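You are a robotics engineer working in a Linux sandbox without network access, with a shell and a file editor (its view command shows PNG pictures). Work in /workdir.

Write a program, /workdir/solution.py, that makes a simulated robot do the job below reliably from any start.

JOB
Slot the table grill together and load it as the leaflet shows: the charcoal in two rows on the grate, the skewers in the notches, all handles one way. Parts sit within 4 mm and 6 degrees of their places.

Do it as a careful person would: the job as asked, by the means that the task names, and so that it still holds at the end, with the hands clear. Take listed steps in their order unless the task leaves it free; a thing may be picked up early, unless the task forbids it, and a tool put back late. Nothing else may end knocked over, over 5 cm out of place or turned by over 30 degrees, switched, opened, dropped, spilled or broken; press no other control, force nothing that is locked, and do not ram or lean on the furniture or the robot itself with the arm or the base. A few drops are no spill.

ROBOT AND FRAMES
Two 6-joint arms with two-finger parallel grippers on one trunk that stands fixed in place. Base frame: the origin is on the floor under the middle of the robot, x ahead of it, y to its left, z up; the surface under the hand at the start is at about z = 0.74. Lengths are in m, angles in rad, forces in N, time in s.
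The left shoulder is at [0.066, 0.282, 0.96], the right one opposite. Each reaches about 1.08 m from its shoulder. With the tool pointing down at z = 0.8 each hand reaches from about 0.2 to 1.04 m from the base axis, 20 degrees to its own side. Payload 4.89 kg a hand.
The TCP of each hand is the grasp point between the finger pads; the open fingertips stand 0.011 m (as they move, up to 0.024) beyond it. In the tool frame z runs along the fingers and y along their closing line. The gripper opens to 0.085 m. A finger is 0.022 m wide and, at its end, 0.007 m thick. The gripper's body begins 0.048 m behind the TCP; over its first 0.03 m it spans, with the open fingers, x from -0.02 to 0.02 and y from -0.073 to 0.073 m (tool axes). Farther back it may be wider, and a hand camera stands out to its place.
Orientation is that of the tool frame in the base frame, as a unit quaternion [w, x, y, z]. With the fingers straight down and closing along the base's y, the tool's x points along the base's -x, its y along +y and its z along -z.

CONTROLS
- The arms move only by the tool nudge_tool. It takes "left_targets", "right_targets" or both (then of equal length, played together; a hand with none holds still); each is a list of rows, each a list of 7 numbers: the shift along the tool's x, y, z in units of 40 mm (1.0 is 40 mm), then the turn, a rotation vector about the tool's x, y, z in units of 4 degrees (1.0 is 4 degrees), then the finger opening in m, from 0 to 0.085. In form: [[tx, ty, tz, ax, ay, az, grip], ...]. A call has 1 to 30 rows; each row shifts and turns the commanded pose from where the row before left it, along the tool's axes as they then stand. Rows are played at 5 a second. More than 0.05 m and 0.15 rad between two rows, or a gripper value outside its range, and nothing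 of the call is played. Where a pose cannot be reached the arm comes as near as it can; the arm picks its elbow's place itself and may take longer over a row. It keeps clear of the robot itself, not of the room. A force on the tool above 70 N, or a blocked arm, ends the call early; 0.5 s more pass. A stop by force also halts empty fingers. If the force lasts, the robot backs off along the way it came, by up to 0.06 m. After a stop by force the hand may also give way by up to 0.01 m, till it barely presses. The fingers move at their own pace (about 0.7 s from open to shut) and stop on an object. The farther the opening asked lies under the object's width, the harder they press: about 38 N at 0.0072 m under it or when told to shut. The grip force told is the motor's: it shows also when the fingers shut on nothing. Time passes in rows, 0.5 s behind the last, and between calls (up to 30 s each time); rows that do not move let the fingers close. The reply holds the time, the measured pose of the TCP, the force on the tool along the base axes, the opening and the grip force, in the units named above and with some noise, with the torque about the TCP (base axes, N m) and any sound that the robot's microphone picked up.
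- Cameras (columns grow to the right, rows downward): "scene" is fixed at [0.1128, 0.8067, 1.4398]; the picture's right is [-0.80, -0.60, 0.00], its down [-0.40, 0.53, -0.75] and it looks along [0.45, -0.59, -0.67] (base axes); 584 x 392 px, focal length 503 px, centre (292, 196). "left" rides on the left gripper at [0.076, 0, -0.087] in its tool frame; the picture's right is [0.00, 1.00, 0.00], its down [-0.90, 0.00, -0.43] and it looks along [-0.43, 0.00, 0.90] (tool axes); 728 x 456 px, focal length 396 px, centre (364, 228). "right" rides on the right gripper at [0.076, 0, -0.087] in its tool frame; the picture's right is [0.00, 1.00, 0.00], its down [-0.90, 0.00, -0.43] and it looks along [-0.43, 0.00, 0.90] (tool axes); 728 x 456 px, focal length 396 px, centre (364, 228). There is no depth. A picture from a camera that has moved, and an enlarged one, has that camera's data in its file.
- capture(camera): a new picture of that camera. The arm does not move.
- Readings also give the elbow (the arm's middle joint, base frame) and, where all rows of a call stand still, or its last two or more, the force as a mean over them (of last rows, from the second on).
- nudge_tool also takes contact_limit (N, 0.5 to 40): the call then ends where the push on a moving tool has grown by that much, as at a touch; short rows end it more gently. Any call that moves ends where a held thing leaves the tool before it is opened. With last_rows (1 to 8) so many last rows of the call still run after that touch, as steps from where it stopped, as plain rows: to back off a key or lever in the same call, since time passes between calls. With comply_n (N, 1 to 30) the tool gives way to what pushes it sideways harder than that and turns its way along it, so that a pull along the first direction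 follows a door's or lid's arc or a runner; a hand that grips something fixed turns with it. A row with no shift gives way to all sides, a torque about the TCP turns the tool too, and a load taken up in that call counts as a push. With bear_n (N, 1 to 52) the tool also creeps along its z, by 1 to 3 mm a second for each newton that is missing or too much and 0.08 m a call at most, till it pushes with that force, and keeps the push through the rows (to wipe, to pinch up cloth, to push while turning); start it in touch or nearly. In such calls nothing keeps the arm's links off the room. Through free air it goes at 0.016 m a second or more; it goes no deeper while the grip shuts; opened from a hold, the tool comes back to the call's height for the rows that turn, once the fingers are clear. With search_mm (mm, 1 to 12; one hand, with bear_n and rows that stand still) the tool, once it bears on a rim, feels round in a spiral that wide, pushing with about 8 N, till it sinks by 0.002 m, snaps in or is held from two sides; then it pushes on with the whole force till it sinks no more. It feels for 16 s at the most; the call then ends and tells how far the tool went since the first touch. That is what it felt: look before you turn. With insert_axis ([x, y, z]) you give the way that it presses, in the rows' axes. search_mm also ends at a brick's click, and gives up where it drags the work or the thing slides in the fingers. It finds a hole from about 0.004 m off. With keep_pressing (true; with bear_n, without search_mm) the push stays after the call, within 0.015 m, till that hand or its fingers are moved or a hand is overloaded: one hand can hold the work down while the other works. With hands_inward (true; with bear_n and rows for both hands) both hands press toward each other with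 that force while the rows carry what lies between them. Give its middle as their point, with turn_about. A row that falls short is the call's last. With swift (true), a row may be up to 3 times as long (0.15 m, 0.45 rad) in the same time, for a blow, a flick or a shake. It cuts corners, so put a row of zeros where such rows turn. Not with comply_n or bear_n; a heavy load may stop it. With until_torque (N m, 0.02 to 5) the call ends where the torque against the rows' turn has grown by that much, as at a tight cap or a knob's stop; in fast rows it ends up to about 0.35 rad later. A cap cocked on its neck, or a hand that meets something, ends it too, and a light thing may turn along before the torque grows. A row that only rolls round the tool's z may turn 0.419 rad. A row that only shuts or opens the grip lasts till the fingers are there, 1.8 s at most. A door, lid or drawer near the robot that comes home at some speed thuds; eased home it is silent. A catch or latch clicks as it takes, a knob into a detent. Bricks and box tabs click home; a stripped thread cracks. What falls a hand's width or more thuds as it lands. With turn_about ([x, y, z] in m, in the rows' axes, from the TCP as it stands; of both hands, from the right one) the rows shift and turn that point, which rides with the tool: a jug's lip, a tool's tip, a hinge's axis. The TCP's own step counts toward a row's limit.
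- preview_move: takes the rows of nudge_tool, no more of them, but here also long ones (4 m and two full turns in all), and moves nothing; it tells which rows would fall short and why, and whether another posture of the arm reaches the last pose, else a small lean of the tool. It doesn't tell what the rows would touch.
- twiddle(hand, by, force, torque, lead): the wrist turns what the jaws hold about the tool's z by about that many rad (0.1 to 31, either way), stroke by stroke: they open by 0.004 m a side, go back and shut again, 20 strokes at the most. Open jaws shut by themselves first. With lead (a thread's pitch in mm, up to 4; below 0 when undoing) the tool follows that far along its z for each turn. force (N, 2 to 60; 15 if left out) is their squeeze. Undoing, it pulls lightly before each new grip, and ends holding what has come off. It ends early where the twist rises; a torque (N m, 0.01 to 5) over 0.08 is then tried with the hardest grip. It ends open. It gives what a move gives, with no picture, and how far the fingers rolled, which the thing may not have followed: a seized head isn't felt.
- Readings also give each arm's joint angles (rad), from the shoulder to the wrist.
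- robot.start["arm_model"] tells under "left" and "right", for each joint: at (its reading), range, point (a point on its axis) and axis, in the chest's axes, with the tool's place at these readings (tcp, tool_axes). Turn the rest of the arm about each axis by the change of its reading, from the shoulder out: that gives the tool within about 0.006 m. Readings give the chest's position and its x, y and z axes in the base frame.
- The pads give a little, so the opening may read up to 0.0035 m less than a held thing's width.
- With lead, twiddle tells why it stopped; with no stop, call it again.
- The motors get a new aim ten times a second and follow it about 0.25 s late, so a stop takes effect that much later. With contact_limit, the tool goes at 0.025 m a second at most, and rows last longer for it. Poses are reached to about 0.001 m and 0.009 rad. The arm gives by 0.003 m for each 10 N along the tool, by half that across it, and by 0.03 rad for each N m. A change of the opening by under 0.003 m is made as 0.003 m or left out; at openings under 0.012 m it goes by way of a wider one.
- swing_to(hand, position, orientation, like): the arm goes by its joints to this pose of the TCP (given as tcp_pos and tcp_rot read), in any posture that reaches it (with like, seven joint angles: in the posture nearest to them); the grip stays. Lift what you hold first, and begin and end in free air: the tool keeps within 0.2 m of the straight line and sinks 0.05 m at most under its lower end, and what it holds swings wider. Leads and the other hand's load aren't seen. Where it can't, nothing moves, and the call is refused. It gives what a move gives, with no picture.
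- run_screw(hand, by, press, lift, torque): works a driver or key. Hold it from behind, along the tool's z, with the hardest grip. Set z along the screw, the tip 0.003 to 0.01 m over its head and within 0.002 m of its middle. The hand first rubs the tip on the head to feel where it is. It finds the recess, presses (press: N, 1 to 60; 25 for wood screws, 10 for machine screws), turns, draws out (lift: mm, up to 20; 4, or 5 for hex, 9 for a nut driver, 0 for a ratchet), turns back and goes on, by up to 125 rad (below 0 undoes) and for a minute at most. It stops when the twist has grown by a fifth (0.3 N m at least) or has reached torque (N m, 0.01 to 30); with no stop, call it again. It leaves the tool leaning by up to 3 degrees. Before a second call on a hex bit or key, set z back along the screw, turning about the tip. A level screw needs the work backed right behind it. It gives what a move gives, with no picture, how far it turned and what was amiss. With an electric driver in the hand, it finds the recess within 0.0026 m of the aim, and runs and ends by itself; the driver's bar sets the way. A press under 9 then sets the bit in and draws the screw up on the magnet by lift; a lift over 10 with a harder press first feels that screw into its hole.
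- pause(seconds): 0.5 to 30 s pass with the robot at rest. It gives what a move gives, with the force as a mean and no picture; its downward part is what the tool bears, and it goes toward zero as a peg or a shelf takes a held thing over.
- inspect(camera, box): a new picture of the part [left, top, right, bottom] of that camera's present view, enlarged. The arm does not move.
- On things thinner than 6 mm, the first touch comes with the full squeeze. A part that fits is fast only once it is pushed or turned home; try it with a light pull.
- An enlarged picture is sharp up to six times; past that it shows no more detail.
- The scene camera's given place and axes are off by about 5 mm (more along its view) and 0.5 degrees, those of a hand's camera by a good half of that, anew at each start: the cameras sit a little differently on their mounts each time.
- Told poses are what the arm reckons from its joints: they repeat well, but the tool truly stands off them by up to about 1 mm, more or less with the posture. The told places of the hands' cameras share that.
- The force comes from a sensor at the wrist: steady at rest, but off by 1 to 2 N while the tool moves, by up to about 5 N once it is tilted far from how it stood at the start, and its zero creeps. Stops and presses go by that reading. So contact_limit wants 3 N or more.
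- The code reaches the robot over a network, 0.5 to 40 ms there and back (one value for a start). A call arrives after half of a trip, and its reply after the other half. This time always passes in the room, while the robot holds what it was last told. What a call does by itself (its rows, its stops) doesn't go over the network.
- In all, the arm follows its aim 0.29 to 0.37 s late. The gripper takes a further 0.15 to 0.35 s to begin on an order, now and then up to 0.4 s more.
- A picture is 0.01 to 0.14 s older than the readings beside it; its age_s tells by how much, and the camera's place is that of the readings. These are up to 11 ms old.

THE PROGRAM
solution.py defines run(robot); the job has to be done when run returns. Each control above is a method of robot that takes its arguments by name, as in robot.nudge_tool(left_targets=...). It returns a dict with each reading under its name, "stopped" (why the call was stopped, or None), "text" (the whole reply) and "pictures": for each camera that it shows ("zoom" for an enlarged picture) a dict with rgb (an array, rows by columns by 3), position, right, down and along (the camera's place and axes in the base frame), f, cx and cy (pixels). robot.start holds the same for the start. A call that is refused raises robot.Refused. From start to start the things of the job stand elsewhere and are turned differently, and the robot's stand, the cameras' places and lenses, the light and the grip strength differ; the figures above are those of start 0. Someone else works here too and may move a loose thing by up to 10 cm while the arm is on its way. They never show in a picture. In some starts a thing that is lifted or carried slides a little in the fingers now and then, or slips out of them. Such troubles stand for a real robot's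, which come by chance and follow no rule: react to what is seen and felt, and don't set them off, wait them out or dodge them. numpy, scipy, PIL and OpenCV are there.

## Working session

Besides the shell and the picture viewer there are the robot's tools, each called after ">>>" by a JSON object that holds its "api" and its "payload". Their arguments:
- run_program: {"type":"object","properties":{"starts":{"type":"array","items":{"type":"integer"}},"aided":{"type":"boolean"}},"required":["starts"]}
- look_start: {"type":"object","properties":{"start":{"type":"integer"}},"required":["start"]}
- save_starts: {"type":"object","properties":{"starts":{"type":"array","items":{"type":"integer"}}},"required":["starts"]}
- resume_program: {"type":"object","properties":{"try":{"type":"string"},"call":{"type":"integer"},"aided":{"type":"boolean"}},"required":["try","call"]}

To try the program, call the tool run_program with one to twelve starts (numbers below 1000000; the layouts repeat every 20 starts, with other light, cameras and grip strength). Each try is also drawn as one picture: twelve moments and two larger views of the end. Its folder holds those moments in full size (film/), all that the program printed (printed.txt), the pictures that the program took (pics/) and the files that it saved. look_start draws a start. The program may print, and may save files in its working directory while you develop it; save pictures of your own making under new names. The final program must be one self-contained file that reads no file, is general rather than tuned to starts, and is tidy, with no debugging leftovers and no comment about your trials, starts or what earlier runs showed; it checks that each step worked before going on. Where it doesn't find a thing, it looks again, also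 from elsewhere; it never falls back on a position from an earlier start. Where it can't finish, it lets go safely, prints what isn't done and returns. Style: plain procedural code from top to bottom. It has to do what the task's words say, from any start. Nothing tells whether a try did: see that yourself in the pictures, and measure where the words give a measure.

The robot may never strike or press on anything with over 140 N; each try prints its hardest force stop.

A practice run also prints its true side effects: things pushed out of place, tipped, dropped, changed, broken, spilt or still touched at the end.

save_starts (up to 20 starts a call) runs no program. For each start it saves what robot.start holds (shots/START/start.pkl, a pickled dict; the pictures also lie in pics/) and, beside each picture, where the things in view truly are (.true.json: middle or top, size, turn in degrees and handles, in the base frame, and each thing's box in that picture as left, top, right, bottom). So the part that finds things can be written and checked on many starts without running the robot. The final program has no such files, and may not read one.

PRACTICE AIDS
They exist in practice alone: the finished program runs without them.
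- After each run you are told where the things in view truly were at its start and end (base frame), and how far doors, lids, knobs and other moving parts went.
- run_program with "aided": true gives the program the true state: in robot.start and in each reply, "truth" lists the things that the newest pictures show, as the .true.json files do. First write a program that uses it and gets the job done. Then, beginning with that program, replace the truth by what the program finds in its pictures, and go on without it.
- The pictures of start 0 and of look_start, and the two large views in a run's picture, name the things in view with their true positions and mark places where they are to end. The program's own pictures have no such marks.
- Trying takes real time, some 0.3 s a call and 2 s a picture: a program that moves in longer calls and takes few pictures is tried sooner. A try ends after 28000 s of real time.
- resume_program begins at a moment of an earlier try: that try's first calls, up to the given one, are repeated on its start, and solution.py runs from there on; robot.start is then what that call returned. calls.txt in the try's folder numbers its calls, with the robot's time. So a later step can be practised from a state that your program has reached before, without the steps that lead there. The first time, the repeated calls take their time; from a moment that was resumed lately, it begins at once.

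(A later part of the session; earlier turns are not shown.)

```bash
cd /workdir; cat src/00_head.py src/10_geometry.py src/20_shapes.py src/30_fitting.py
```

```text
"""Slot the table grill together and load it with charcoal and skewers."""

import itertools
import math

import cv2
import numpy as np
from scipy.spatial.transform import Rotation

MM = 0.001
DEG = math.pi / 180


# ---------------------------------------------------------------- poses

def pose(position=(0, 0, 0), turn=(0, 0, 0)):
    """4 x 4 pose from a position and a rotation vector."""
    matrix = np.eye(4)
    matrix[:3, :3] = cv2.Rodrigues(np.array(turn, float))[0]
    matrix[:3, 3] = position
    return matrix


def upright(x, y, z, yaw=0.0):
    return pose((x, y, z), (0, 0, yaw))


def inverse(matrix):
    return np.linalg.inv(matrix)


def carry(matrix, points):
    return np.asarray(points, float) @ matrix[:3, :3].T + matrix[:3, 3]


def shifted(matrix, shift):
    """The pose moved along the base axes."""
    return pose(shift) @ matrix


def turn_of(matrix):
    return Rotation.from_matrix(matrix[:3, :3]).as_rotvec()


def yaw_of(matrix):
    """Heading of a part or of the tool, read from its y axis."""
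    return math.atan2(-matrix[0, 1], matrix[1, 1])


def wrap(angle, period=2 * math.pi):
    return (angle + period / 2) % period - period / 2


def unit(vectors):
    vectors = np.asarray(vectors, float)
    return vectors / (np.linalg.norm(vectors, axis=-1, keepdims=True) + 1e-12)


def gap_between(first, second):
    """Distance and angle between two poses."""
    step = inverse(first) @ second
    return np.linalg.norm(step[:3, 3]), np.linalg.norm(turn_of(step))


def tool_down(x, y, z, yaw=0.0, lean=0.0):
    """Tool pose with the fingers down; a lean tips them toward the heading."""
    return upright(x, y, z, yaw) @ pose(turn=(0, math.pi - lean, 0))


# ---------------------------------------------------------------- shapes
# A shape is a set of edges (for matching with pictures) and of boxes (for hiding and
# touching), written in mm. An edge is: start, end, the normals of its two faces and the
# radius it is rounded with. The flank of a round bar has no faces and a signed radius.

UP, NONE = np.array([0.0, 0.0, 1.0]), np.zeros(3)


def prism_edges(outline, low, high, radius=0.0, corners=True):
    """Edges of an upright prism over an anticlockwise outline."""
    points = np.array([(x, y, 0.0) for x, y in outline])
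    walls = unit(np.cross(np.roll(points, -1, 0) - points, UP))
    edges = []
    for start, end, wall, before in zip(points, np.roll(points, -1, 0), walls, np.roll(walls, 1, 0)):
        for height, face in ((low + radius, -UP), (high - radius, UP)):
            inset = height * UP - radius * wall
            edges.append((start + inset, end + inset, wall, face, radius))
        if corners:
            edges.append((start + low * UP, start + high * UP, wall, before, 0.0))
    return edges


def block_edges(box):
    x0, x1, y0, y1, z0, z1 = box
    return prism_edges([(x0, y0), (x1, y0), (x1, y1), (x0, y1)], z0, z1)


def rounded_outline(half_x, half_y, radius, steps=3):
    outline = []
    for quarter, (sx, sy) in enumerate(((1, 1), (-1, 1), (-1, -1), (1, -1))):
        for angle in (quarter + np.linspace(0, 1, steps + 1)) * math.pi / 2:
            outline.append((sx * (half_x - radius) + radius * math.cos(angle),
                            sy * (half_y - radius) + radius * math.sin(angle)))
    return outline


def swap_axes(edges, order):
    return [tuple(np.asarray(item)[order] for item in edge[:4]) + edge[4:] for edge in edges]


def make_shape(edges, boxes, dark=False):
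    columns = [np.array(column, float) for column in zip(*edges)]
    return dict(start=columns[0] * MM, end=columns[1] * MM, face_a=columns[2], face_b=columns[3],
                radius=columns[4] * MM, boxes=np.array(boxes, float).reshape(-1, 3, 2) * MM, dark=dark)


def base_shape():
    edges = prism_edges(rounded_outline(75, 135, 14), 3, 10, radius=2, corners=False)
    boxes = [(-75, 75, -135, 135, 3, 10)]
    for side in (-1, 1):
        boxes.append((side * 46.25 - 2.25, side * 46.25 + 2.25, -40.5, 40.5, 10, 15))
        boxes += [(-65.7, 65.7, side * 112 + y, side * 112 + y + 4, 10, 26) for y in (-7.7, 3.7)]
        boxes += [(x, x + 7.3, side * 112 - 7.7, side * 112 + 7.7, 10, 22) for x in (-73, 65.7)]
    for box in boxes[1:]:
        edges += [edge for edge in block_edges(box) if edge[3][2] > 0]
    return make_shape(edges, boxes, dark=True)


def plate_shape(half, height, top_cuts, foot_cuts):
    """A standing 3 mm plate. A cut is: place, width, depth, width and depth of its chamfer."""
    def border(cuts, sense):
        line = []
        for place, width, depth, flare, drop in sorted(cuts, reverse=sense < 0):
            flank = [(width / 2 + flare, 0), (width / 2, drop), (width / 2, depth)]
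            line += [(place - sense * off, down) for off, down in flank]
            line += [(place + sense * off, down) for off, down in flank[::-1]]
        return [(-sense * half, 0)] + line + [(sense * half, 0)]

    outline = border(foot_cuts, 1) + [(y, height - down) for y, down in border(top_cuts, -1)]
    stops = sorted({-half, half} | {cut[0] + side * cut[1] / 2 for cut in top_cuts + foot_cuts for side in (-1, 1)})
    boxes = []
    for y0, y1 in zip(stops, stops[1:]):
        low, high = (sum(cut[2] for cut in cuts if y0 < cut[0] < y1) for cuts in (foot_cuts, top_cuts))
        boxes.append((-1.5, 1.5, y0, y1, low, height - (high or 4)))
    return make_shape(swap_axes(prism_edges(outline, -1.5, 1.5), [2, 0, 1]), boxes)


def pan_shape():
    edges = prism_edges(rounded_outline(42.5, 100, 7, 2), 0, 20, radius=1, corners=False)
    boxes = [(-42.5, 42.5, -100, 100, 0, 2)]
    boxes += [(x, x + 2, -100, 100, 0, 19) for x in (-42.5, 40.5)]
    boxes += [(-42.5, 42.5, y, y + 2, 0, 19) for y in (-100, 98)]
    rim = prism_edges(rounded_outline(40.5, 98, 5, 2)[::-1], 0, 20, corners=False)
    return make_shape(edges + [edge for edge in rim if edge[3][2] > 0], boxes)


def grate_shape():
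    bars = [(x - 3, x + 3, -90.5, 90.5, 19, 22) for x in np.linspace(-33, 33, 8)]
    ends = [(-36, 36, y, y + 3, 0, 46) for y in (-93.5, 90.5)]
    edges = [edge for bar in bars for edge in block_edges(bar) if edge[0][1] != edge[1][1]]
    return make_shape(edges + [edge for end in ends for edge in block_edges(end)], bars + ends, dark=True)


def cube_shape():
    box = (-12.5, 12.5, -12.5, 12.5, 0, 25)
    return make_shape(block_edges(box), [box], dark=True)


def skewer_shape():
    """Along x, from the handle to the point, with the middle of the meat at the origin."""
    bars = [(-124, -79, 7), (-75, -41, 2), (-27, 27, 11.5), (41, 66, 2)]
    edges = [((x0, 0, 0), (x1, 0, 0), NONE, NONE, side * radius) for x0, x1, radius in bars for side in (-1, 1)]
    ring = [(7 * math.cos(angle), 7 * math.sin(angle)) for angle in np.arange(8) * math.pi / 4]
    edges += swap_axes(prism_edges(ring, -126.5, -76.5, radius=1, corners=False), [2, 0, 1])
    boxes = [(-126, -77, -5, 5, -5, 5), (-77, 78, -1.4, 1.4, -1.4, 1.4), (-34, 34, -8, 8, -8, 8)]
    return make_shape(edges, boxes)


def fingertip(opening):
    """How far the fingertips stand beyond the TCP."""
    return min(24.0, math.sqrt(57.06 ** 2 - (opening / MM / 2 - 5) ** 2) - 32.4) * MM


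def gripper_shape(opening):
    """The gripper in the tool frame; its edges are those of the two pads."""
    half, tip = opening / MM / 2, fingertip(opening) / MM
    edges, boxes = [], [(-38, 38, -45, 45, -140, -55)]
    for side in (-1, 1):
        pad = (-11, 11, *sorted((side * half, side * (half + 7))), tip - 36, tip)
        edges += block_edges(pad)
        boxes.append(pad)
        for width, inner, outer, high, low in ((11, half + 1, half + 13, 42, 6), (15, half + 1, half + 20, 46, 30),
                                               (20, 12, half + 26, 66, 42), (20, 12, max(half + 32, 62), 100, 56)):
            boxes.append((-width, width, *sorted((side * inner, side * outer)), tip - high, tip - low))
    return make_shape(edges, boxes, dark=True)


SHAPES = {
    "base": base_shape(),
    "end plate": plate_shape(65, 85, [(y, 4, 35, 3, 3.5) for y in (-50, 50)], []),
    "ash pan": pan_shape(),
    "grate": grate_shape(),
    "cube": cube_shape(),
    "side plate": plate_shape(130, 75, [(y, 5.6, 12, 4, 5) for y in range(-90, 91, 36)],
                              [(y, 4, 30, 4, 5) for y in (-112, 112)]),
    "skewer": skewer_shape(),
}


# ---------------------------------------------------------------- matching shapes with pictures

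EDGE_CONTRAST = 0.035
HEADINGS = 8


def project(picture, points, camera=None):
    """Pixel places of points given in the base frame."""
    seen = carry(inverse(picture["camera"] if camera is None else camera), points)
    return seen[..., :2] / np.maximum(seen[..., 2:], 0.01) * picture["f"] + picture["centre"]


def back_project(picture, pixels, height):
    """The points at this height that the pixels look at."""
    flat = (np.asarray(pixels, float) - picture["centre"]) / picture["f"]
    rays = np.concatenate([flat, np.ones_like(flat[..., :1])], -1) @ picture["camera"][:3, :3].T
    eye = picture["camera"][:3, 3]
    return eye + rays * (height - eye[2]) / np.minimum(rays[..., 2:], -0.05)


def hidden(points, eye, bodies):
    """Which points one of the bodies (pairs of shape and pose) hides from the eye."""
    covered = np.zeros(len(points), bool)
    for shape, place in bodies:
        local = carry(inverse(place), points)
        ray = carry(inverse(place), eye) - local + 1e-9
        limits = shape["boxes"] + np.array([0.3, -0.3]) * MM
        hits = np.sort((limits[None] - local[:, None, :, None]) / ray[:, None, :, None], -1)
        covered |= (np.maximum(hits[..., 0].max(-1), 0) < np.minimum(hits[..., 1].min(-1), 1)).any(1)
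    return covered


def visible_edges(picture, shape, place, bodies=(), camera=None):
    """Samples of the edges in view: points in the part's frame, outward normals in the picture, weights."""
    camera = picture["camera"] if camera is None else camera
    start, end = shape["start"], shape["end"]
    ends = project(picture, carry(place, np.stack([start, end])), camera)
    pixels = np.linalg.norm(ends[1] - ends[0], axis=1)
    counts = np.where(pixels > 3, np.ceil(np.sqrt(np.minimum(pixels, 900)) * np.minimum(1, pixels / 10)), 0).astype(int)
    edge = np.repeat(np.arange(len(counts)), counts)
    share = (np.arange(len(edge)) - (np.cumsum(counts) - counts)[edge] + 1) / (counts[edge] + 1)
    tangent = unit(end - start)[edge]
    points = start[edge] + (end - start)[edge] * share[:, None]
    face_a, face_b, radius = shape["face_a"][edge], shape["face_b"][edge], shape["radius"][edge]

    view = unit(carry(inverse(place), camera[:3, 3]) - points)
    outward = unit(np.cross(tangent, view))
    flank = ~face_a.any(1)
    outward *= np.where(flank, np.sign(radius), np.sign(((face_a + face_b) * outward).sum(1)))[:, None]
    points = points + outward * abs(radius)[:, None]
    facing_a, facing_b = (face_a * view).sum(1) > 0, (face_b * view).sum(1) > 0
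    contour = flank | (facing_a != facing_b)
    keep = contour | (facing_a & facing_b & (radius == 0))

    spots = project(picture, carry(place, points), camera)
    along = unit(project(picture, carry(place, points + tangent * 1e-4), camera) - spots)
    normals = along[:, ::-1] * (-1, 1)
    normals *= np.sign(((project(picture, carry(place, points + outward * 1e-4), camera) - spots) * normals).sum(1))[:, None]
    keep &= ((spots > 4) & (spots < np.array(picture["rgb"].shape[1::-1]) - 5)).all(1)
    keep[keep] = ~hidden(carry(place, points[keep]), camera[:3, 3], [(shape, place), *bodies])
    return dict(points=points[keep], normals=normals[keep], contour=contour[keep],
                weights=np.where(contour, 1.0, 0.5)[keep])


def tones(picture):
    """The picture on a logarithmic scale, so that contrast does not hang on the light."""
    if "tones" not in picture:
        picture["tones"] = np.log(picture["rgb"].astype(np.float32) + 25)
    return picture["tones"]


def edge_maps(picture, reach):
    """For each heading of an edge, how well each pixel has such an edge within reach."""
    maps = picture.setdefault("maps", {})
    if 0 not in maps:
        smooth = cv2.GaussianBlur(tones(picture), (0, 0), 0.9)
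        gx, gy = cv2.Sobel(smooth, -1, 1, 0, scale=0.125), cv2.Sobel(smooth, -1, 0, 1, scale=0.125)
        mean = np.full((1, 3), 1 / 3, np.float32)
        xx, yy, xy = (cv2.transform(product, mean) for product in (gx * gx, gy * gy, gx * gy))
        power = xx + yy + 1e-9
        strength = power / (power + EDGE_CONTRAST ** 2)
        maps[0] = [np.uint8(255 * strength * np.maximum(((xx - yy) * math.cos(angle) + 2 * xy * math.sin(angle))
                                                        / power, 0) ** 2)
                   for angle in np.arange(HEADINGS) * 2 * math.pi / HEADINGS]
    if reach not in maps:
        disc = cv2.getStructuringElement(cv2.MORPH_ELLIPSE, (reach + 1 | 1,) * 2)
        maps[reach] = np.stack([cv2.blur(cv2.dilate(layer, disc), (reach + 1 | 1,) * 2) for layer in maps[0]])
    return maps[reach]


def moved_poses(frame, steps):
    """The poses that steps (shift and rotation vector, in the frame's axes) lead to from a frame."""
    moves = np.tile(np.eye(4), (len(steps), 1, 1))
    moves[:, :3, :3] = Rotation.from_rotvec(steps[:, 3:]).as_matrix()
    moves[:, :3, 3] = steps[:, :3]
    return frame @ moves


def rough_poses(picture, shape, guess, spread, pivot, bodies, count):
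    """The steps from the guess, within the spread, at which the shape's edges meet the picture's best."""
    samples = visible_edges(picture, shape, guess, bodies)
    if len(samples["points"]) < 6:
        return []
    chosen = np.random.default_rng(0).permutation(len(samples["points"]))[:200]
    points = np.c_[carry(inverse(pivot), carry(guess, samples["points"][chosen])), np.ones(len(chosen))]
    weights = (samples["weights"][chosen] / samples["weights"][chosen].sum() / 255).astype(np.float32)
    heading = np.arctan2(samples["normals"][chosen, 1], samples["normals"][chosen, 0])
    layer = np.round(heading / math.pi * HEADINGS).astype(int) % HEADINGS
    lens = np.array([[picture["f"], 0, picture["centre"][0] + 0.5, 0], [0, picture["f"], picture["centre"][1] + 0.5, 0],
                     [0, 0, 1, 0]]) @ inverse(picture["camera"])
    rows, columns = picture["rgb"].shape[:2]

    def spots(steps):
        seen = (lens @ moved_poses(pivot, steps)).astype(np.float32) @ points.T.astype(np.float32)
        return seen[:, :2] / np.maximum(seen[:, 2:], 0.01)

    def score(steps, reach):
        at = spots(steps)
        column, row = at[:, 0].clip(0, columns - 1).astype(int), at[:, 1].clip(0, rows - 1).astype(int)
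        return edge_maps(picture, reach)[layer, row, column] @ weights

    probe = spots(np.vstack([np.zeros(6), np.eye(6) * 1e-3]))
    pixel = 1e-3 / np.maximum(np.linalg.norm(probe[1:] - probe[0], axis=1).mean(1), 1e-3)
    random = np.random.default_rng(1)
    reach = next((r for r in (2, 4, 8) if np.maximum(spread / pixel / r * 2, 1).prod() < 8000), 16)
    amount = int(np.clip(2 * np.maximum(spread / pixel / reach * 2, 1).prod(), 500, 20000))
    steps = np.vstack([np.zeros(6), random.uniform(-1, 1, (amount, 6)) * spread])
    while True:
        order = steps[np.argsort(-score(steps, reach))[:300]]
        leaders = []
        while len(order) and len(leaders) < 4 * count + 8:
            leaders.append(order[0])
            order = order[(abs(order - order[0]) / pixel).max(1) > max(reach, 2)]
        if reach == 1:
            return leaders[:count]
        steps = np.repeat(leaders, 100, 0)
        jitter = random.normal(size=steps.shape) * np.minimum(pixel * reach * 0.6, spread / 2)
        steps = np.vstack([leaders, (steps + jitter).clip(-spread, spread)])
        reach //= 2


def nearest_edges(picture, spots, normals, reach, dark):
    """Offsets along the normals to the picture's edges, and their strengths. Dark marks dark-inside edges."""
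    offsets = np.arange(-reach - 3, reach + 3.1, 0.5)
    along = normals[:, ::-1] * (-1, 1)
    profile = 0
    for shift in (-1.5, 0, 1.5):
        at = (spots[:, None] + offsets[:, None] * normals[:, None] + shift * along[:, None]).astype(np.float32)
        profile = profile + cv2.remap(picture["rgb"], at, None, cv2.INTER_CUBIC,
                                      borderMode=cv2.BORDER_REPLICATE).astype(np.float32) / 3
    profile = cv2.GaussianBlur(profile, (7, 1), 1.2)
    slope = np.gradient(profile, 0.5, axis=1)
    steep = np.sqrt((slope ** 2).mean(2))
    contrast = np.sqrt(((slope / (profile + 25)) ** 2).mean(2))
    strength = contrast ** 2 / (contrast ** 2 + EDGE_CONTRAST ** 2)
    strength[dark[:, None] & (slope.sum(2) < 0)] *= 0.5
    peak = (steep >= np.roll(steep, 1, 1)) & (steep > np.roll(steep, -1, 1)) & (abs(offsets) <= reach)
    merit = peak * strength * np.exp(-(offsets / reach) ** 2)
    best, row = merit.argmax(1).clip(1, len(offsets) - 2), np.arange(len(spots))
    before, top, after = (steep[row, best + k] for k in (-1, 0, 1))
    offset = offsets[best] + (0.25 * (before - after) / np.minimum(before - 2 * top + after, -1e-6)).clip(-0.25, 0.25)
    return offset, strength[row, best] * (merit[row, best] > 0)


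def fit_edges(scenes_of, values, prior, reaches=(3, 2, 2)):
    """Adjust values until the shapes lie on the pictures' edges; gives the values and the share that matches.

    scenes_of(values) lists picture, camera pose, shape, pose and hiding bodies; prior is the values' spread.
    """
    values, free, share = np.array(values, float), np.flatnonzero(prior), 0.0
    for reach in reaches:
        marks, weights, total = [], [], []
        for picture, camera, shape, place, bodies in scenes_of(values):
            samples = visible_edges(picture, shape, place, bodies, camera)
            spots, normals = project(picture, carry(place, samples["points"]), camera), samples["normals"]
            offset, strength = (nearest_edges(picture, spots, normals, reach, samples["contour"] & shape["dark"])
                                if len(spots) else (np.zeros(0), np.zeros(0)))
            marks.append((samples["points"], spots + offset[:, None] * normals, normals))
            weights.append(samples["weights"] * strength)
            total.append(samples["weights"])
        weights, total = np.concatenate(weights), np.concatenate(total)
        if len(total) < 6:
            return values, 0.0

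        def misses(trial):
            return np.concatenate([((project(picture, carry(place, points), camera) - goal) * normals).sum(1)
                                   for (picture, camera, _, place, _), (points, goal, normals)
                                   in zip(scenes_of(trial), marks)])

        miss = misses(values)
        slopes = np.stack([(misses(values + 1e-5 * np.eye(len(values))[k]) - miss) / 1e-5 for k in free], 1)
        for _ in range(4):
            trust = weights / (1 + (miss / (0.4 * reach)) ** 2) ** 2
            step = -np.linalg.solve(slopes.T @ (slopes * trust[:, None]) + np.diag(prior[free] ** -2),
                                    slopes.T @ (trust * miss) + values[free] / prior[free] ** 2)
            values[free] += step
            miss = miss + slopes @ step
        share = (weights * np.exp(-miss ** 2 / 2)).sum() / total.sum()
    return values, share


def match(picture, shape, guess, spread, bodies=(), pivot=None, count=3):
    """The best pose of a shape near a guess, and the share of its edges that the picture bears out.

    The spread (mm and degrees) bounds the shifts along and the turns about the axes of the pivot frame.
    """
    pivot = guess if pivot is None else pivot
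    spread = np.array(spread) * ([MM] * 3 + [DEG] * 3)
    bodies = [*bodies, picture["gripper"]]
    offset = inverse(pivot) @ guess

    def place_of(step):
        return pivot @ pose(step[:3], step[3:]) @ offset

    best = guess, 0.0
    for step in rough_poses(picture, shape, guess, spread, pivot, bodies, count):
        step, share = fit_edges(lambda s: [(picture, picture["camera"], shape, place_of(s), bodies)], step, spread / 2)
        if share > best[1]:
            best = place_of(step), share
    return best
```

```bash
cd /workdir; cat dev/lab.py dev/ds.py tmp/t1.py; cat dev/p2lib.py | head -250
```

```text
import glob,pickle,sys,os,time
sys.path.insert(0,'/workdir/dev')
from ds import *
for _f in sorted(glob.glob('/workdir/src/[0-4]*.py')): exec(compile(open(_f).read(),_f,'exec'))
np.set_printoptions(precision=2,suppress=True,linewidth=200)
GOOD=[100,102,103,107,108,109,110,113,115,116]
NAMES={'base':'grill base','end plate':'green end plate','ash pan':'ash pan','grate':'fire grate','cube':'charcoal cube','side plate':'notched side plate','skewer':'beef skewer'}
HALF={'base':13,'end plate':42.5,'ash pan':10,'grate':23,'cube':12.5,'side plate':37.5}
_M=pose((0.076,0,-0.087),(0,-0.4447,0))@pose(turn=(0,0,math.pi/2))
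def told_mount(hand):
    M=_M.copy(); M[:3,3]=np.array({'left':(75.3,-0.6,-87.4),'right':(76.5,-0.3,-85.3)}[hand])*MM; return M
try: CAL=pickle.load(open('/workdir/tmp/cal.pkl','rb'))
except Exception: CAL={}
def pic(s,tag,k=0,cal=True):
    p=raw(s,tag,k); hand=p['hand']
    C=np.eye(4); C[:3,:3]=Rotation.from_matrix(np.stack([p['right'],p['down'],p['along']],1)).as_matrix(); C[:3,3]=p['position']
    T=C@inverse(told_mount(hand)); w=p['reading'][hand+'_width']
    return dict(rgb=p['rgb'],f=p['f'],centre=np.array([p['cx'],p['cy']])-0.5,tool=T,camera=C@CAL[s,hand] if cal and (s,hand) in CAL else C,told=C,hand=hand,opening=w,gripper=(gripper_shape(w),T),truth=p['truth'],tag=tag,reading=p['reading'])
def true_poses(p,kind):
    out=[]
    for t in p['truth']:
        if t['name']!=NAMES[kind]: continue
        c=t['centre']; yaw=math.radians(t['yaw']+90)
        if kind=='skewer': out.append((upright(*c,yaw if t['tilt']<90 else yaw+math.pi)@pose((0.024,0,0)),t))
        else: out.append((upright(c[0],c[1],c[2]-HALF[kind]*MM,wrap(yaw,math.pi/2 if kind=='cube' else math.pi)),t))
    return out
def draw(p,items,im=None,bodies=(),gamma=0.75):
    im=(255*(p['rgb']/255.)**gamma).astype(np.uint8) if im is None else im
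    for shape,place in items:
        s=visible_edges(p,shape,place,list(bodies)+([p['gripper']] if shape is not p['gripper'][0] else []))
        if not len(s['points']): continue
        uv=project(p,carry(place,s['points'])); off,st=nearest_edges(p,uv,s['normals'],2,s['contour']&shape['dark'])
        for q,o,w in zip(uv,off,st): cv2.circle(im,tuple(np.round(q*16).astype(int)),18,(0,255,0) if w*math.exp(-o*o/2)>0.4 else (255,0,0),-1,cv2.LINE_AA,4)
    return im
def boxes(p,shape,place,im):
    for b in shape['boxes']:
        P=np.array(list(itertools.product(*b))); uv=project(p,carry(place,P))
        if (carry(inverse(p['camera'])@place,P)[:,2]<0.01).any(): continue
        cv2.polylines(im,[cv2.convexHull(uv.astype(np.int32))],True,(0,200,255),1)
    return im
import pickle,glob,sys,numpy as np,cv2
def files(s,tag): return sorted(glob.glob(f'/workdir/runs/011_start{s}/[0-9][0-9][0-9]_{tag}.pkl'))
def raw(s,tag,k=0): return pickle.load(open(files(s,tag)[k],'rb'))
def sheet(ims,cols,scale=1.0,out='/workdir/tmp/v.png'):
    ims=[cv2.resize(np.ascontiguousarray(i),None,fx=scale,fy=scale,interpolation=cv2.INTER_AREA) for i in ims]
    h=max(i.shape[0] for i in ims); w=max(i.shape[1] for i in ims); W=np.zeros((h*((len(ims)+cols-1)//cols),w*cols,3),np.uint8)
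    for k,i in enumerate(ims): W[k//cols*h:k//cols*h+i.shape[0],k%cols*w:k%cols*w+i.shape[1]]=i
    cv2.imwrite(out,W[:,:,::-1])
if __name__=='__main__':
    ims=[]
    for a in sys.argv[3:]:
        s,tag,*k=a.split(':'); ims.append(raw(s,tag,int(k[0]) if k else 0)['rgb'])
    sheet(ims,int(sys.argv[1]),float(sys.argv[2]))
exec(open('/workdir/dev/lab.py').read())
ims=[]
for s,tag,k in((102,'calib',7),(102,'end0_far',0),(102,'end0_over',0),(109,'cube0_over',0)):
    p=pic(s,tag,k); im=draw(p,[p['gripper']]); boxes(p,*p['gripper'],im)
    t=time.time()
    B=true_poses(p,'base')
    if B:
        X,q=match(p,SHAPES['base'],B[0][0],(10,10,0,0,0,3)); print(q,(X-B[0][0])[:3,3]/MM,time.time()-t); draw(p,[(SHAPES['base'],X)],im)
    ims.append(im)
sheet(ims,2)
import math, numpy as np, cv2, pickle
from scipy.spatial.transform import Rotation
MM = 1e-3
def print(*a):
    open('log.txt', 'a').write(' '.join(str(x) for x in a) + '\n')


# ---------------------------------------------------------------- poses

def pose(position=(0, 0, 0), turn=(0, 0, 0)):
    """4 x 4 pose from a position and a rotation vector."""
    matrix = np.eye(4)
    matrix[:3, :3] = cv2.Rodrigues(np.array(turn, float))[0]
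    matrix[:3, 3] = position
    return matrix


def upright(x, y, z, yaw=0.0):
    return pose((x, y, z), (0, 0, yaw))


def inverse(matrix):
    return np.linalg.inv(matrix)


def carry(matrix, points):
    return np.asarray(points, float) @ matrix[:3, :3].T + matrix[:3, 3]


def shifted(matrix, shift):
    """The pose moved along the base axes."""
    return pose(shift) @ matrix


def turn_of(matrix):
    return Rotation.from_matrix(matrix[:3, :3]).as_rotvec()


def yaw_of(matrix):
    """Heading of a part or of the tool, read from its y axis."""
    return math.atan2(-matrix[0, 1], matrix[1, 1])


def wrap(angle, period=2 * math.pi):
    return (angle + period / 2) % period - period / 2


def unit(vectors):
    vectors = np.asarray(vectors, float)
    return vectors / (np.linalg.norm(vectors, axis=-1, keepdims=True) + 1e-12)


def gap_between(first, second):
    """Distance and angle between two poses."""
    step = inverse(first) @ second
    return np.linalg.norm(step[:3, 3]), np.linalg.norm(turn_of(step))


def tool_down(x, y, z, yaw=0.0, lean=0.0):
    """Tool pose with the fingers down; a lean tips them toward the heading."""
    return upright(x, y, z, yaw) @ pose(turn=(0, math.pi - lean, 0))

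def tip(w): return min(24, 10.6 + math.sqrt(57.06**2 - (w * 500 - 5)**2) - 43.0) * MM
def tool(job, hand):
    r = job['reply']; w, x, y, z = r[hand + '_tcp_rot']
    m = pose(r[hand + '_tcp_pos']); m[:3, :3] = Rotation.from_quat([x, y, z, w]).as_matrix(); return m
def move(job, hand, goals, opening=None, step=0.04, still=1, **options):
    if opening is not None: job['grip'][hand] = opening
    g = job['grip'][hand]; here = tool(job, hand); rows = []
    for goal in (goals if isinstance(goals, list) else [goals]):
        d, a = gap_between(here, goal); n = max(1, math.ceil(max(d / step, a / 0.13)))
        sh = (goal[:3, 3] - here[:3, 3]) / n; tv = turn_of(inverse(here) @ goal) / n
        for i in range(n):
            rows.append([*map(float, here[:3, :3].T @ sh / 0.04), *map(float, tv / math.radians(4)), g])
            here = shifted(here, sh) @ pose(turn=tv)
    rows += [[0] * 6 + [g]] * still
    for i in range(0, len(rows), 30):
        job['reply'] = r = job['robot'].nudge_tool(**{hand + '_targets': rows[i:i + 30]}, **options)
        watch(job, hand, r)
        if r['stopped']: print('   STOP', r['stopped'][11:70], r['clock'], np.round(r[hand + '_tcp_pos'], 4), r[hand + '_force'], r[hand + '_torque']); break
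    extra = [l for l in r['text'].split('\n') if not l.startswith(('left', 'right', 'clock', 'chest'))]
    extra = [e for e in extra if not e.startswith('stopped')]
    if extra: print('   TEXT', extra)
    return r
def watch(job, hand, r):
    pickle.dump((job['reply']['clock'], hand, job.get('doing'), {k: v for k, v in r.items() if k not in ('pictures', 'text')}), open('trace.pkl', 'ab'))
def grip(job, hand, w):
    job['grip'][hand] = w
    job['reply'] = r = job['robot'].nudge_tool(**{hand + '_targets': [[0] * 6 + [w]] * 3}); return r
def exact(job, hand, goal):
    move(job, hand, goal, still=2)
    for i in range(2):
        d, a = gap_between(tool(job, hand), goal)
        if d < 0.0004 and a < 0.004: break
        move(job, hand, goal, still=2)
def truth(job, name, near, cam='scene'):
    r = job['robot'].capture(camera=cam); watch(job, 'pic', r)
    for t in r['truth']:
        pass
    T = [t for t in r['truth'] if t['name'] == name]
    if not T: return None
    return min(T, key=lambda t: np.linalg.norm(np.array(t['centre'])[:2] - np.array(near)[:2]))
def short(t): return t and (t['centre'], t['yaw'], t['tilt'])
def frame(t, z=None):
    c = t['centre']; return upright(c[0], c[1], t['foot_top_z'][0] if z is None else z, wrap(math.radians(t['yaw'] + 90), math.pi))
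```

```bash
cd /workdir; python dev/ds.py 2 1.0 102:calib:7 102:calib:9 102:end0_far 102:end0_near 102:end0_over 102:end0_placed; cat dev/c1body.py | head -150
```

```text
def snap(job, hand, tag, box=None):
    r = job['robot'].inspect(camera=hand, box=box) if box else job['robot'].capture(camera=hand)
    p = dict(next(iter(r['pictures'].values()))); job['n'] = job.get('n', 0) + 1
    p.update(tag=tag, hand=hand, truth=r['truth'], reading={k: v for k, v in job['reply'].items() if k not in ('pictures', 'text', 'truth')}, zoom=bool(box))
    pickle.dump(p, open('%03d_%s.pkl' % (job['n'], tag), 'wb')); job['T'] = r['truth']; return r['truth']
def near(T, name, c):
    T = [t for t in T if t['name'] == name]
    return min(T, key=lambda t: np.linalg.norm(np.array(t['centre'])[:2] - np.array(c)[:2])) if T else None
def go(job, hand, goal, opening=None, top=0.95):
    here = tool(job, hand); way = []
    if np.linalg.norm((goal - here)[:2, 3]) > 0.06:
        if here[2, 3] < top: way.append(shifted(here, (0, 0, top - here[2, 3])))
        if goal[2, 3] < top: way.append(shifted(goal, (0, 0, top - goal[2, 3])))
    return move(job, hand, way + [goal], opening, still=3)
def feel(job, hand, D, hi, lo):
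    r = move(job, hand, shifted(D, (0, 0, hi)), step=0.005, still=4); f0, t0 = np.array(r[hand + '_force']), np.array(r[hand + '_torque']); out = []
    z = hi
    while z > lo:
        z -= 0.001; r = move(job, hand, shifted(D, (0, 0, z)), still=3)
        df = np.array(r[hand + '_force']) - f0; dt = D[:3, :3].T @ (np.array(r[hand + '_torque']) - t0)
        e = inverse(D) @ tool(job, hand)
        out.append('%.1f/%.1f x%.1f r%.2f f%.1f t%.2f' % (z / MM, -e[2, 3] / MM, e[0, 3] / MM, math.degrees(turn_of(e)[1]), df[2], dt[1]))
        if df[2] > 1.0: print('   feel', out[-3:]); return dt[1]
    print('   feel', out[-2:]); return None
def transfer(job, hand, name, tag, t0, hold, w0, target, w1, fr=frame, lift=0.13, limit=12, shut=0.0, hover=0.025, plate=False):
    for attempt in range(2):
        G = fr(t0) @ hold
        if plate:
            c = t0['centre']; go(job, hand, tool_down(c[0] - 0.05, c[1], 0.97), w0); snap(job, hand, tag + '_front')
        go(job, hand, shifted(G, (0, 0, 0.13)), w0)
        t = near(snap(job, hand, tag + '_far'), name, t0['centre']) or t0
        if t['tilt'] > 8 and name != 'beef skewer': print(name, 'tilted', short(t)); return
        if np.linalg.norm(np.subtract(t['centre'], t0['centre'])) > 0.002: print('  MOVED', name, short(t0), short(t))
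        P = fr(t); G = P @ hold; move(job, hand, shifted(G, (0, 0, 0.13)), still=0)
        exact(job, hand, shifted(G, (0, 0, 0.055))); t0 = near(snap(job, hand, tag + '_near'), name, t['centre']) or t
        if np.linalg.norm(np.subtract(t['centre'], t0['centre'])) > 0.002: print('  MOVED late', name, short(t), short(t0)); continue
        r = move(job, hand, G, step=0.012, contact_limit=6)
        if r['stopped']: move(job, hand, shifted(G, (0, 0, 0.10))); t0 = near(snap(job, hand, tag + '_hit'), name, t['centre']) or t; continue
        r = grip(job, hand, shut); wd = r[hand + '_width']; H = inverse(tool(job, hand)) @ P
        if not tag.startswith('cube') or tag in ('cube0', 'cube1'): snap(job, hand, tag + '_gripped')
        top = max(P[2, 3], target[2, 3]) + lift
        r = move(job, hand, [shifted(G, (0, 0, 0.02)), shifted(G, (0, 0, top - P[2, 3]))], step=0.02, still=3)
        T = snap(job, hand, tag + '_lifted'); u = near(T, name, t['centre'])
        if r[hand + '_width'] < 0.001 or (name == 'beef skewer' and (r[hand + '_width'] < 0.011 or u and u['tilt'] > 12)):
            print(name, 'LOST at lift', short(t), '->', short(u), r[hand + '_width'])
            if name == 'beef skewer':
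                for k in range(2): move(job, hand, shifted(tool(job, hand), (0, 0, 0.04)), still=3); snap(job, hand, tag + '_hang')
                return
            t0 = u or t; continue
        break
    else: return
    D = target @ inverse(H)
    r = move(job, hand, shifted(D, (0, 0, top - target[2, 3])), still=3)
    if not tag.startswith('cube') or tag in ('cube0', 'cube5'): snap(job, hand, tag + '_carried')
    exact(job, hand, shifted(D, (0, 0, hover))); snap(job, hand, tag + '_over')
    if job['reply'][hand + '_width'] < 0.001: print(name, 'LOST over'); move(job, hand, shifted(tool(job, hand), (0, 0, 0.10))); return
    if name == 'green end plate':
        snap(job, hand, tag + '_overzoom', [273, 20, 455, 134])
        for k in range(4):
            side = feel(job, hand, D, 0.016, 0.0095)
            if side is None: break
            move(job, hand, shifted(D, (0, 0, 0.016))); D = D @ pose((math.copysign(0.0008, side), 0, 0))
    r = move(job, hand, shifted(D, (0, 0, -0.002)), step=0.004, still=0, contact_limit=limit)
    dz = (tool(job, hand)[2, 3] - D[2, 3]) / MM
    grip(job, hand, w1); move(job, hand, shifted(tool(job, hand), (0, 0, 0.11)), still=3)
    u = near(snap(job, hand, tag + '_placed'), name, target[:3, 3])
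    print(tag, 'w %.1f dz %.1f' % (wd / MM, dz), u and (np.round(carry(inverse(job['B']), u['centre']) / MM, 1).tolist(), u['yaw'], u['tilt']), 'T %.0f' % r['clock'])
def run(robot):
    job = dict(robot=robot, reply=robot.start, grip=dict(left=0.085, right=0.085))
    T = robot.start['truth']; by = lambda n: [t for t in T if t['name'] == n]
    tb = by('grill base')[0]; B = job['B'] = frame(tb); bx, by_ = B[:2, 3]; park = dict(left=tool_down(0.42, 0.48, 1.06), right=tool_down(0.42, -0.48, 1.06))
    sk = by('beef skewer')
    move(job, 'left', park['left'])
    for hand, spots in (('right', [(0.42, -0.42), (0.62, -0.42), (0.78, -0.25), (0.62, -0.14), (0.42, -0.14)]), ('left', [(0.42, 0.36), (0.62, 0.36), (0.78, 0.25), (0.62, 0.08), (0.42, 0.08)])):
        for x, y in spots:
            move(job, hand, tool_down(x, y, 1.06), still=3); sk += [t for t in snap(job, hand, 'survey') if t['name'] == 'beef skewer']
        for dx, dy, z, yaw in ((0.01, 0, 0.94, 0), (-0.01, 0.12, 1.04, 0), (-0.01, -0.12, 1.04, 0), (0, -0.035, 1.04, 90), (0, -0.06, 0.87, 90), (0, 0, 1.0, 0), (0, 0.035, 1.04, -90), (0, 0.06, 0.87, -90)):
            move(job, hand, B @ tool_down(dx, dy, z - B[2, 3], math.radians(yaw)), still=3)
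            if z != 1.0: snap(job, hand, 'calib')
        move(job, hand, [shifted(tool(job, hand), (0, 0, 0.17)), park[hand]])
    hand = 'left'
    for k, (t, s) in enumerate(zip(sorted(by('green end plate'), key=lambda t: t['centre'][0]), (-1, 1))):
        transfer(job, hand, 'green end plate', 'end%d' % k, t, tool_down(0, 0, 0.085 - 0.025 + tip(0.003), math.pi / 2), 0.022, B @ upright(0, s * 0.112, 0.010, -math.pi / 2), 0.022, lift=0.11, hover=0.02, plate=True)
    def overview(tag):
        for dx, dy, z, yaw in ((0.0, 0, 0.98, 0), (-0.08, 0, 0.96, 0)):
            go(job, hand, B @ tool_down(dx, dy, z - B[2, 3], math.radians(yaw))); snap(job, hand, tag)
    overview('ends_done')
    transfer(job, hand, 'ash pan', 'pan', by('ash pan')[0], tool_down(-0.0415, 0, 0.007 + tip(0.002), math.pi / 2), 0.02, B @ upright(0, 0, 0.010), 0.014)
    transfer(job, hand, 'fire grate', 'grate', by('fire grate')[0], tool_down(0, 0, 0.0165 + tip(0.072), math.pi / 2), 0.085, B @ upright(0, 0, 0.012), 0.085)
    overview('grate_done')
    cf = lambda t: upright(*t['centre'][:2], t['centre'][2] - 0.0123, wrap(math.radians(t['yaw']), math.pi / 2))
    for k, (t, (x, y)) in enumerate(zip(by('charcoal cube'), [(x, y) for x in (18, -18) for y in (-64.5, 64.5, -21.5, 21.5)])):
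        transfer(job, hand, 'charcoal cube', 'cube%d' % k, t, tool_down(0, 0, 0.016 + tip(0.025)), 0.040, B @ upright(x * MM, y * MM, 0.0355), 0.029, fr=cf, lift=0.09, limit=5)
    overview('cubes_done')
    for k, (t, s) in enumerate(zip(sorted(by('notched side plate'), key=lambda t: t['centre'][0]), (1, -1))):
        transfer(job, hand, 'notched side plate', 'side%d' % k, t, tool_down(0, 0, 0.075 - 0.025 + tip(0.003), math.pi / 2), 0.022, B @ upright(s * 0.05, 0, 0.030), 0.022, lift=0.10, limit=20, hover=0.072, plate=True)
    overview('sides_done')
    go(job, 'left', park['left']); hand = 'right'
    def sf(t): return upright(*t['centre'], wrap(math.radians(t['yaw'] + 90)) if t['tilt'] < 90 else wrap(math.radians(t['yaw'] - 90))) @ pose((0.024, 0, 0))
    for y in (-0.30, -0.42):
        go(job, hand, tool_down(bx - 0.06, by_ + y, 0.99), 0.028); snap(job, hand, 'platter')
    if sk and sk[0]['centre'][2] > 0.758 and abs(sk[0]['yaw'] + 90) < 10:
        transfer(job, hand, 'beef skewer', 'skewer', sk[0], tool_down(-0.098, 0, -0.009 + tip(0.014)), 0.028, B @ upright(0, 0.090, 0.095), 0.024, fr=sf, lift=0.05, limit=4, shut=0.0075)
        if job['reply']['right_width'] > 0.02: overview('skewer_done')
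    elif sk:
        print('stray', sk[0]); c = sk[0]['centre']
        for yaw in (0, 90):
            go(job, hand, tool_down(c[0], c[1], 0.95, math.radians(yaw))); snap(job, hand, 'stray')
```

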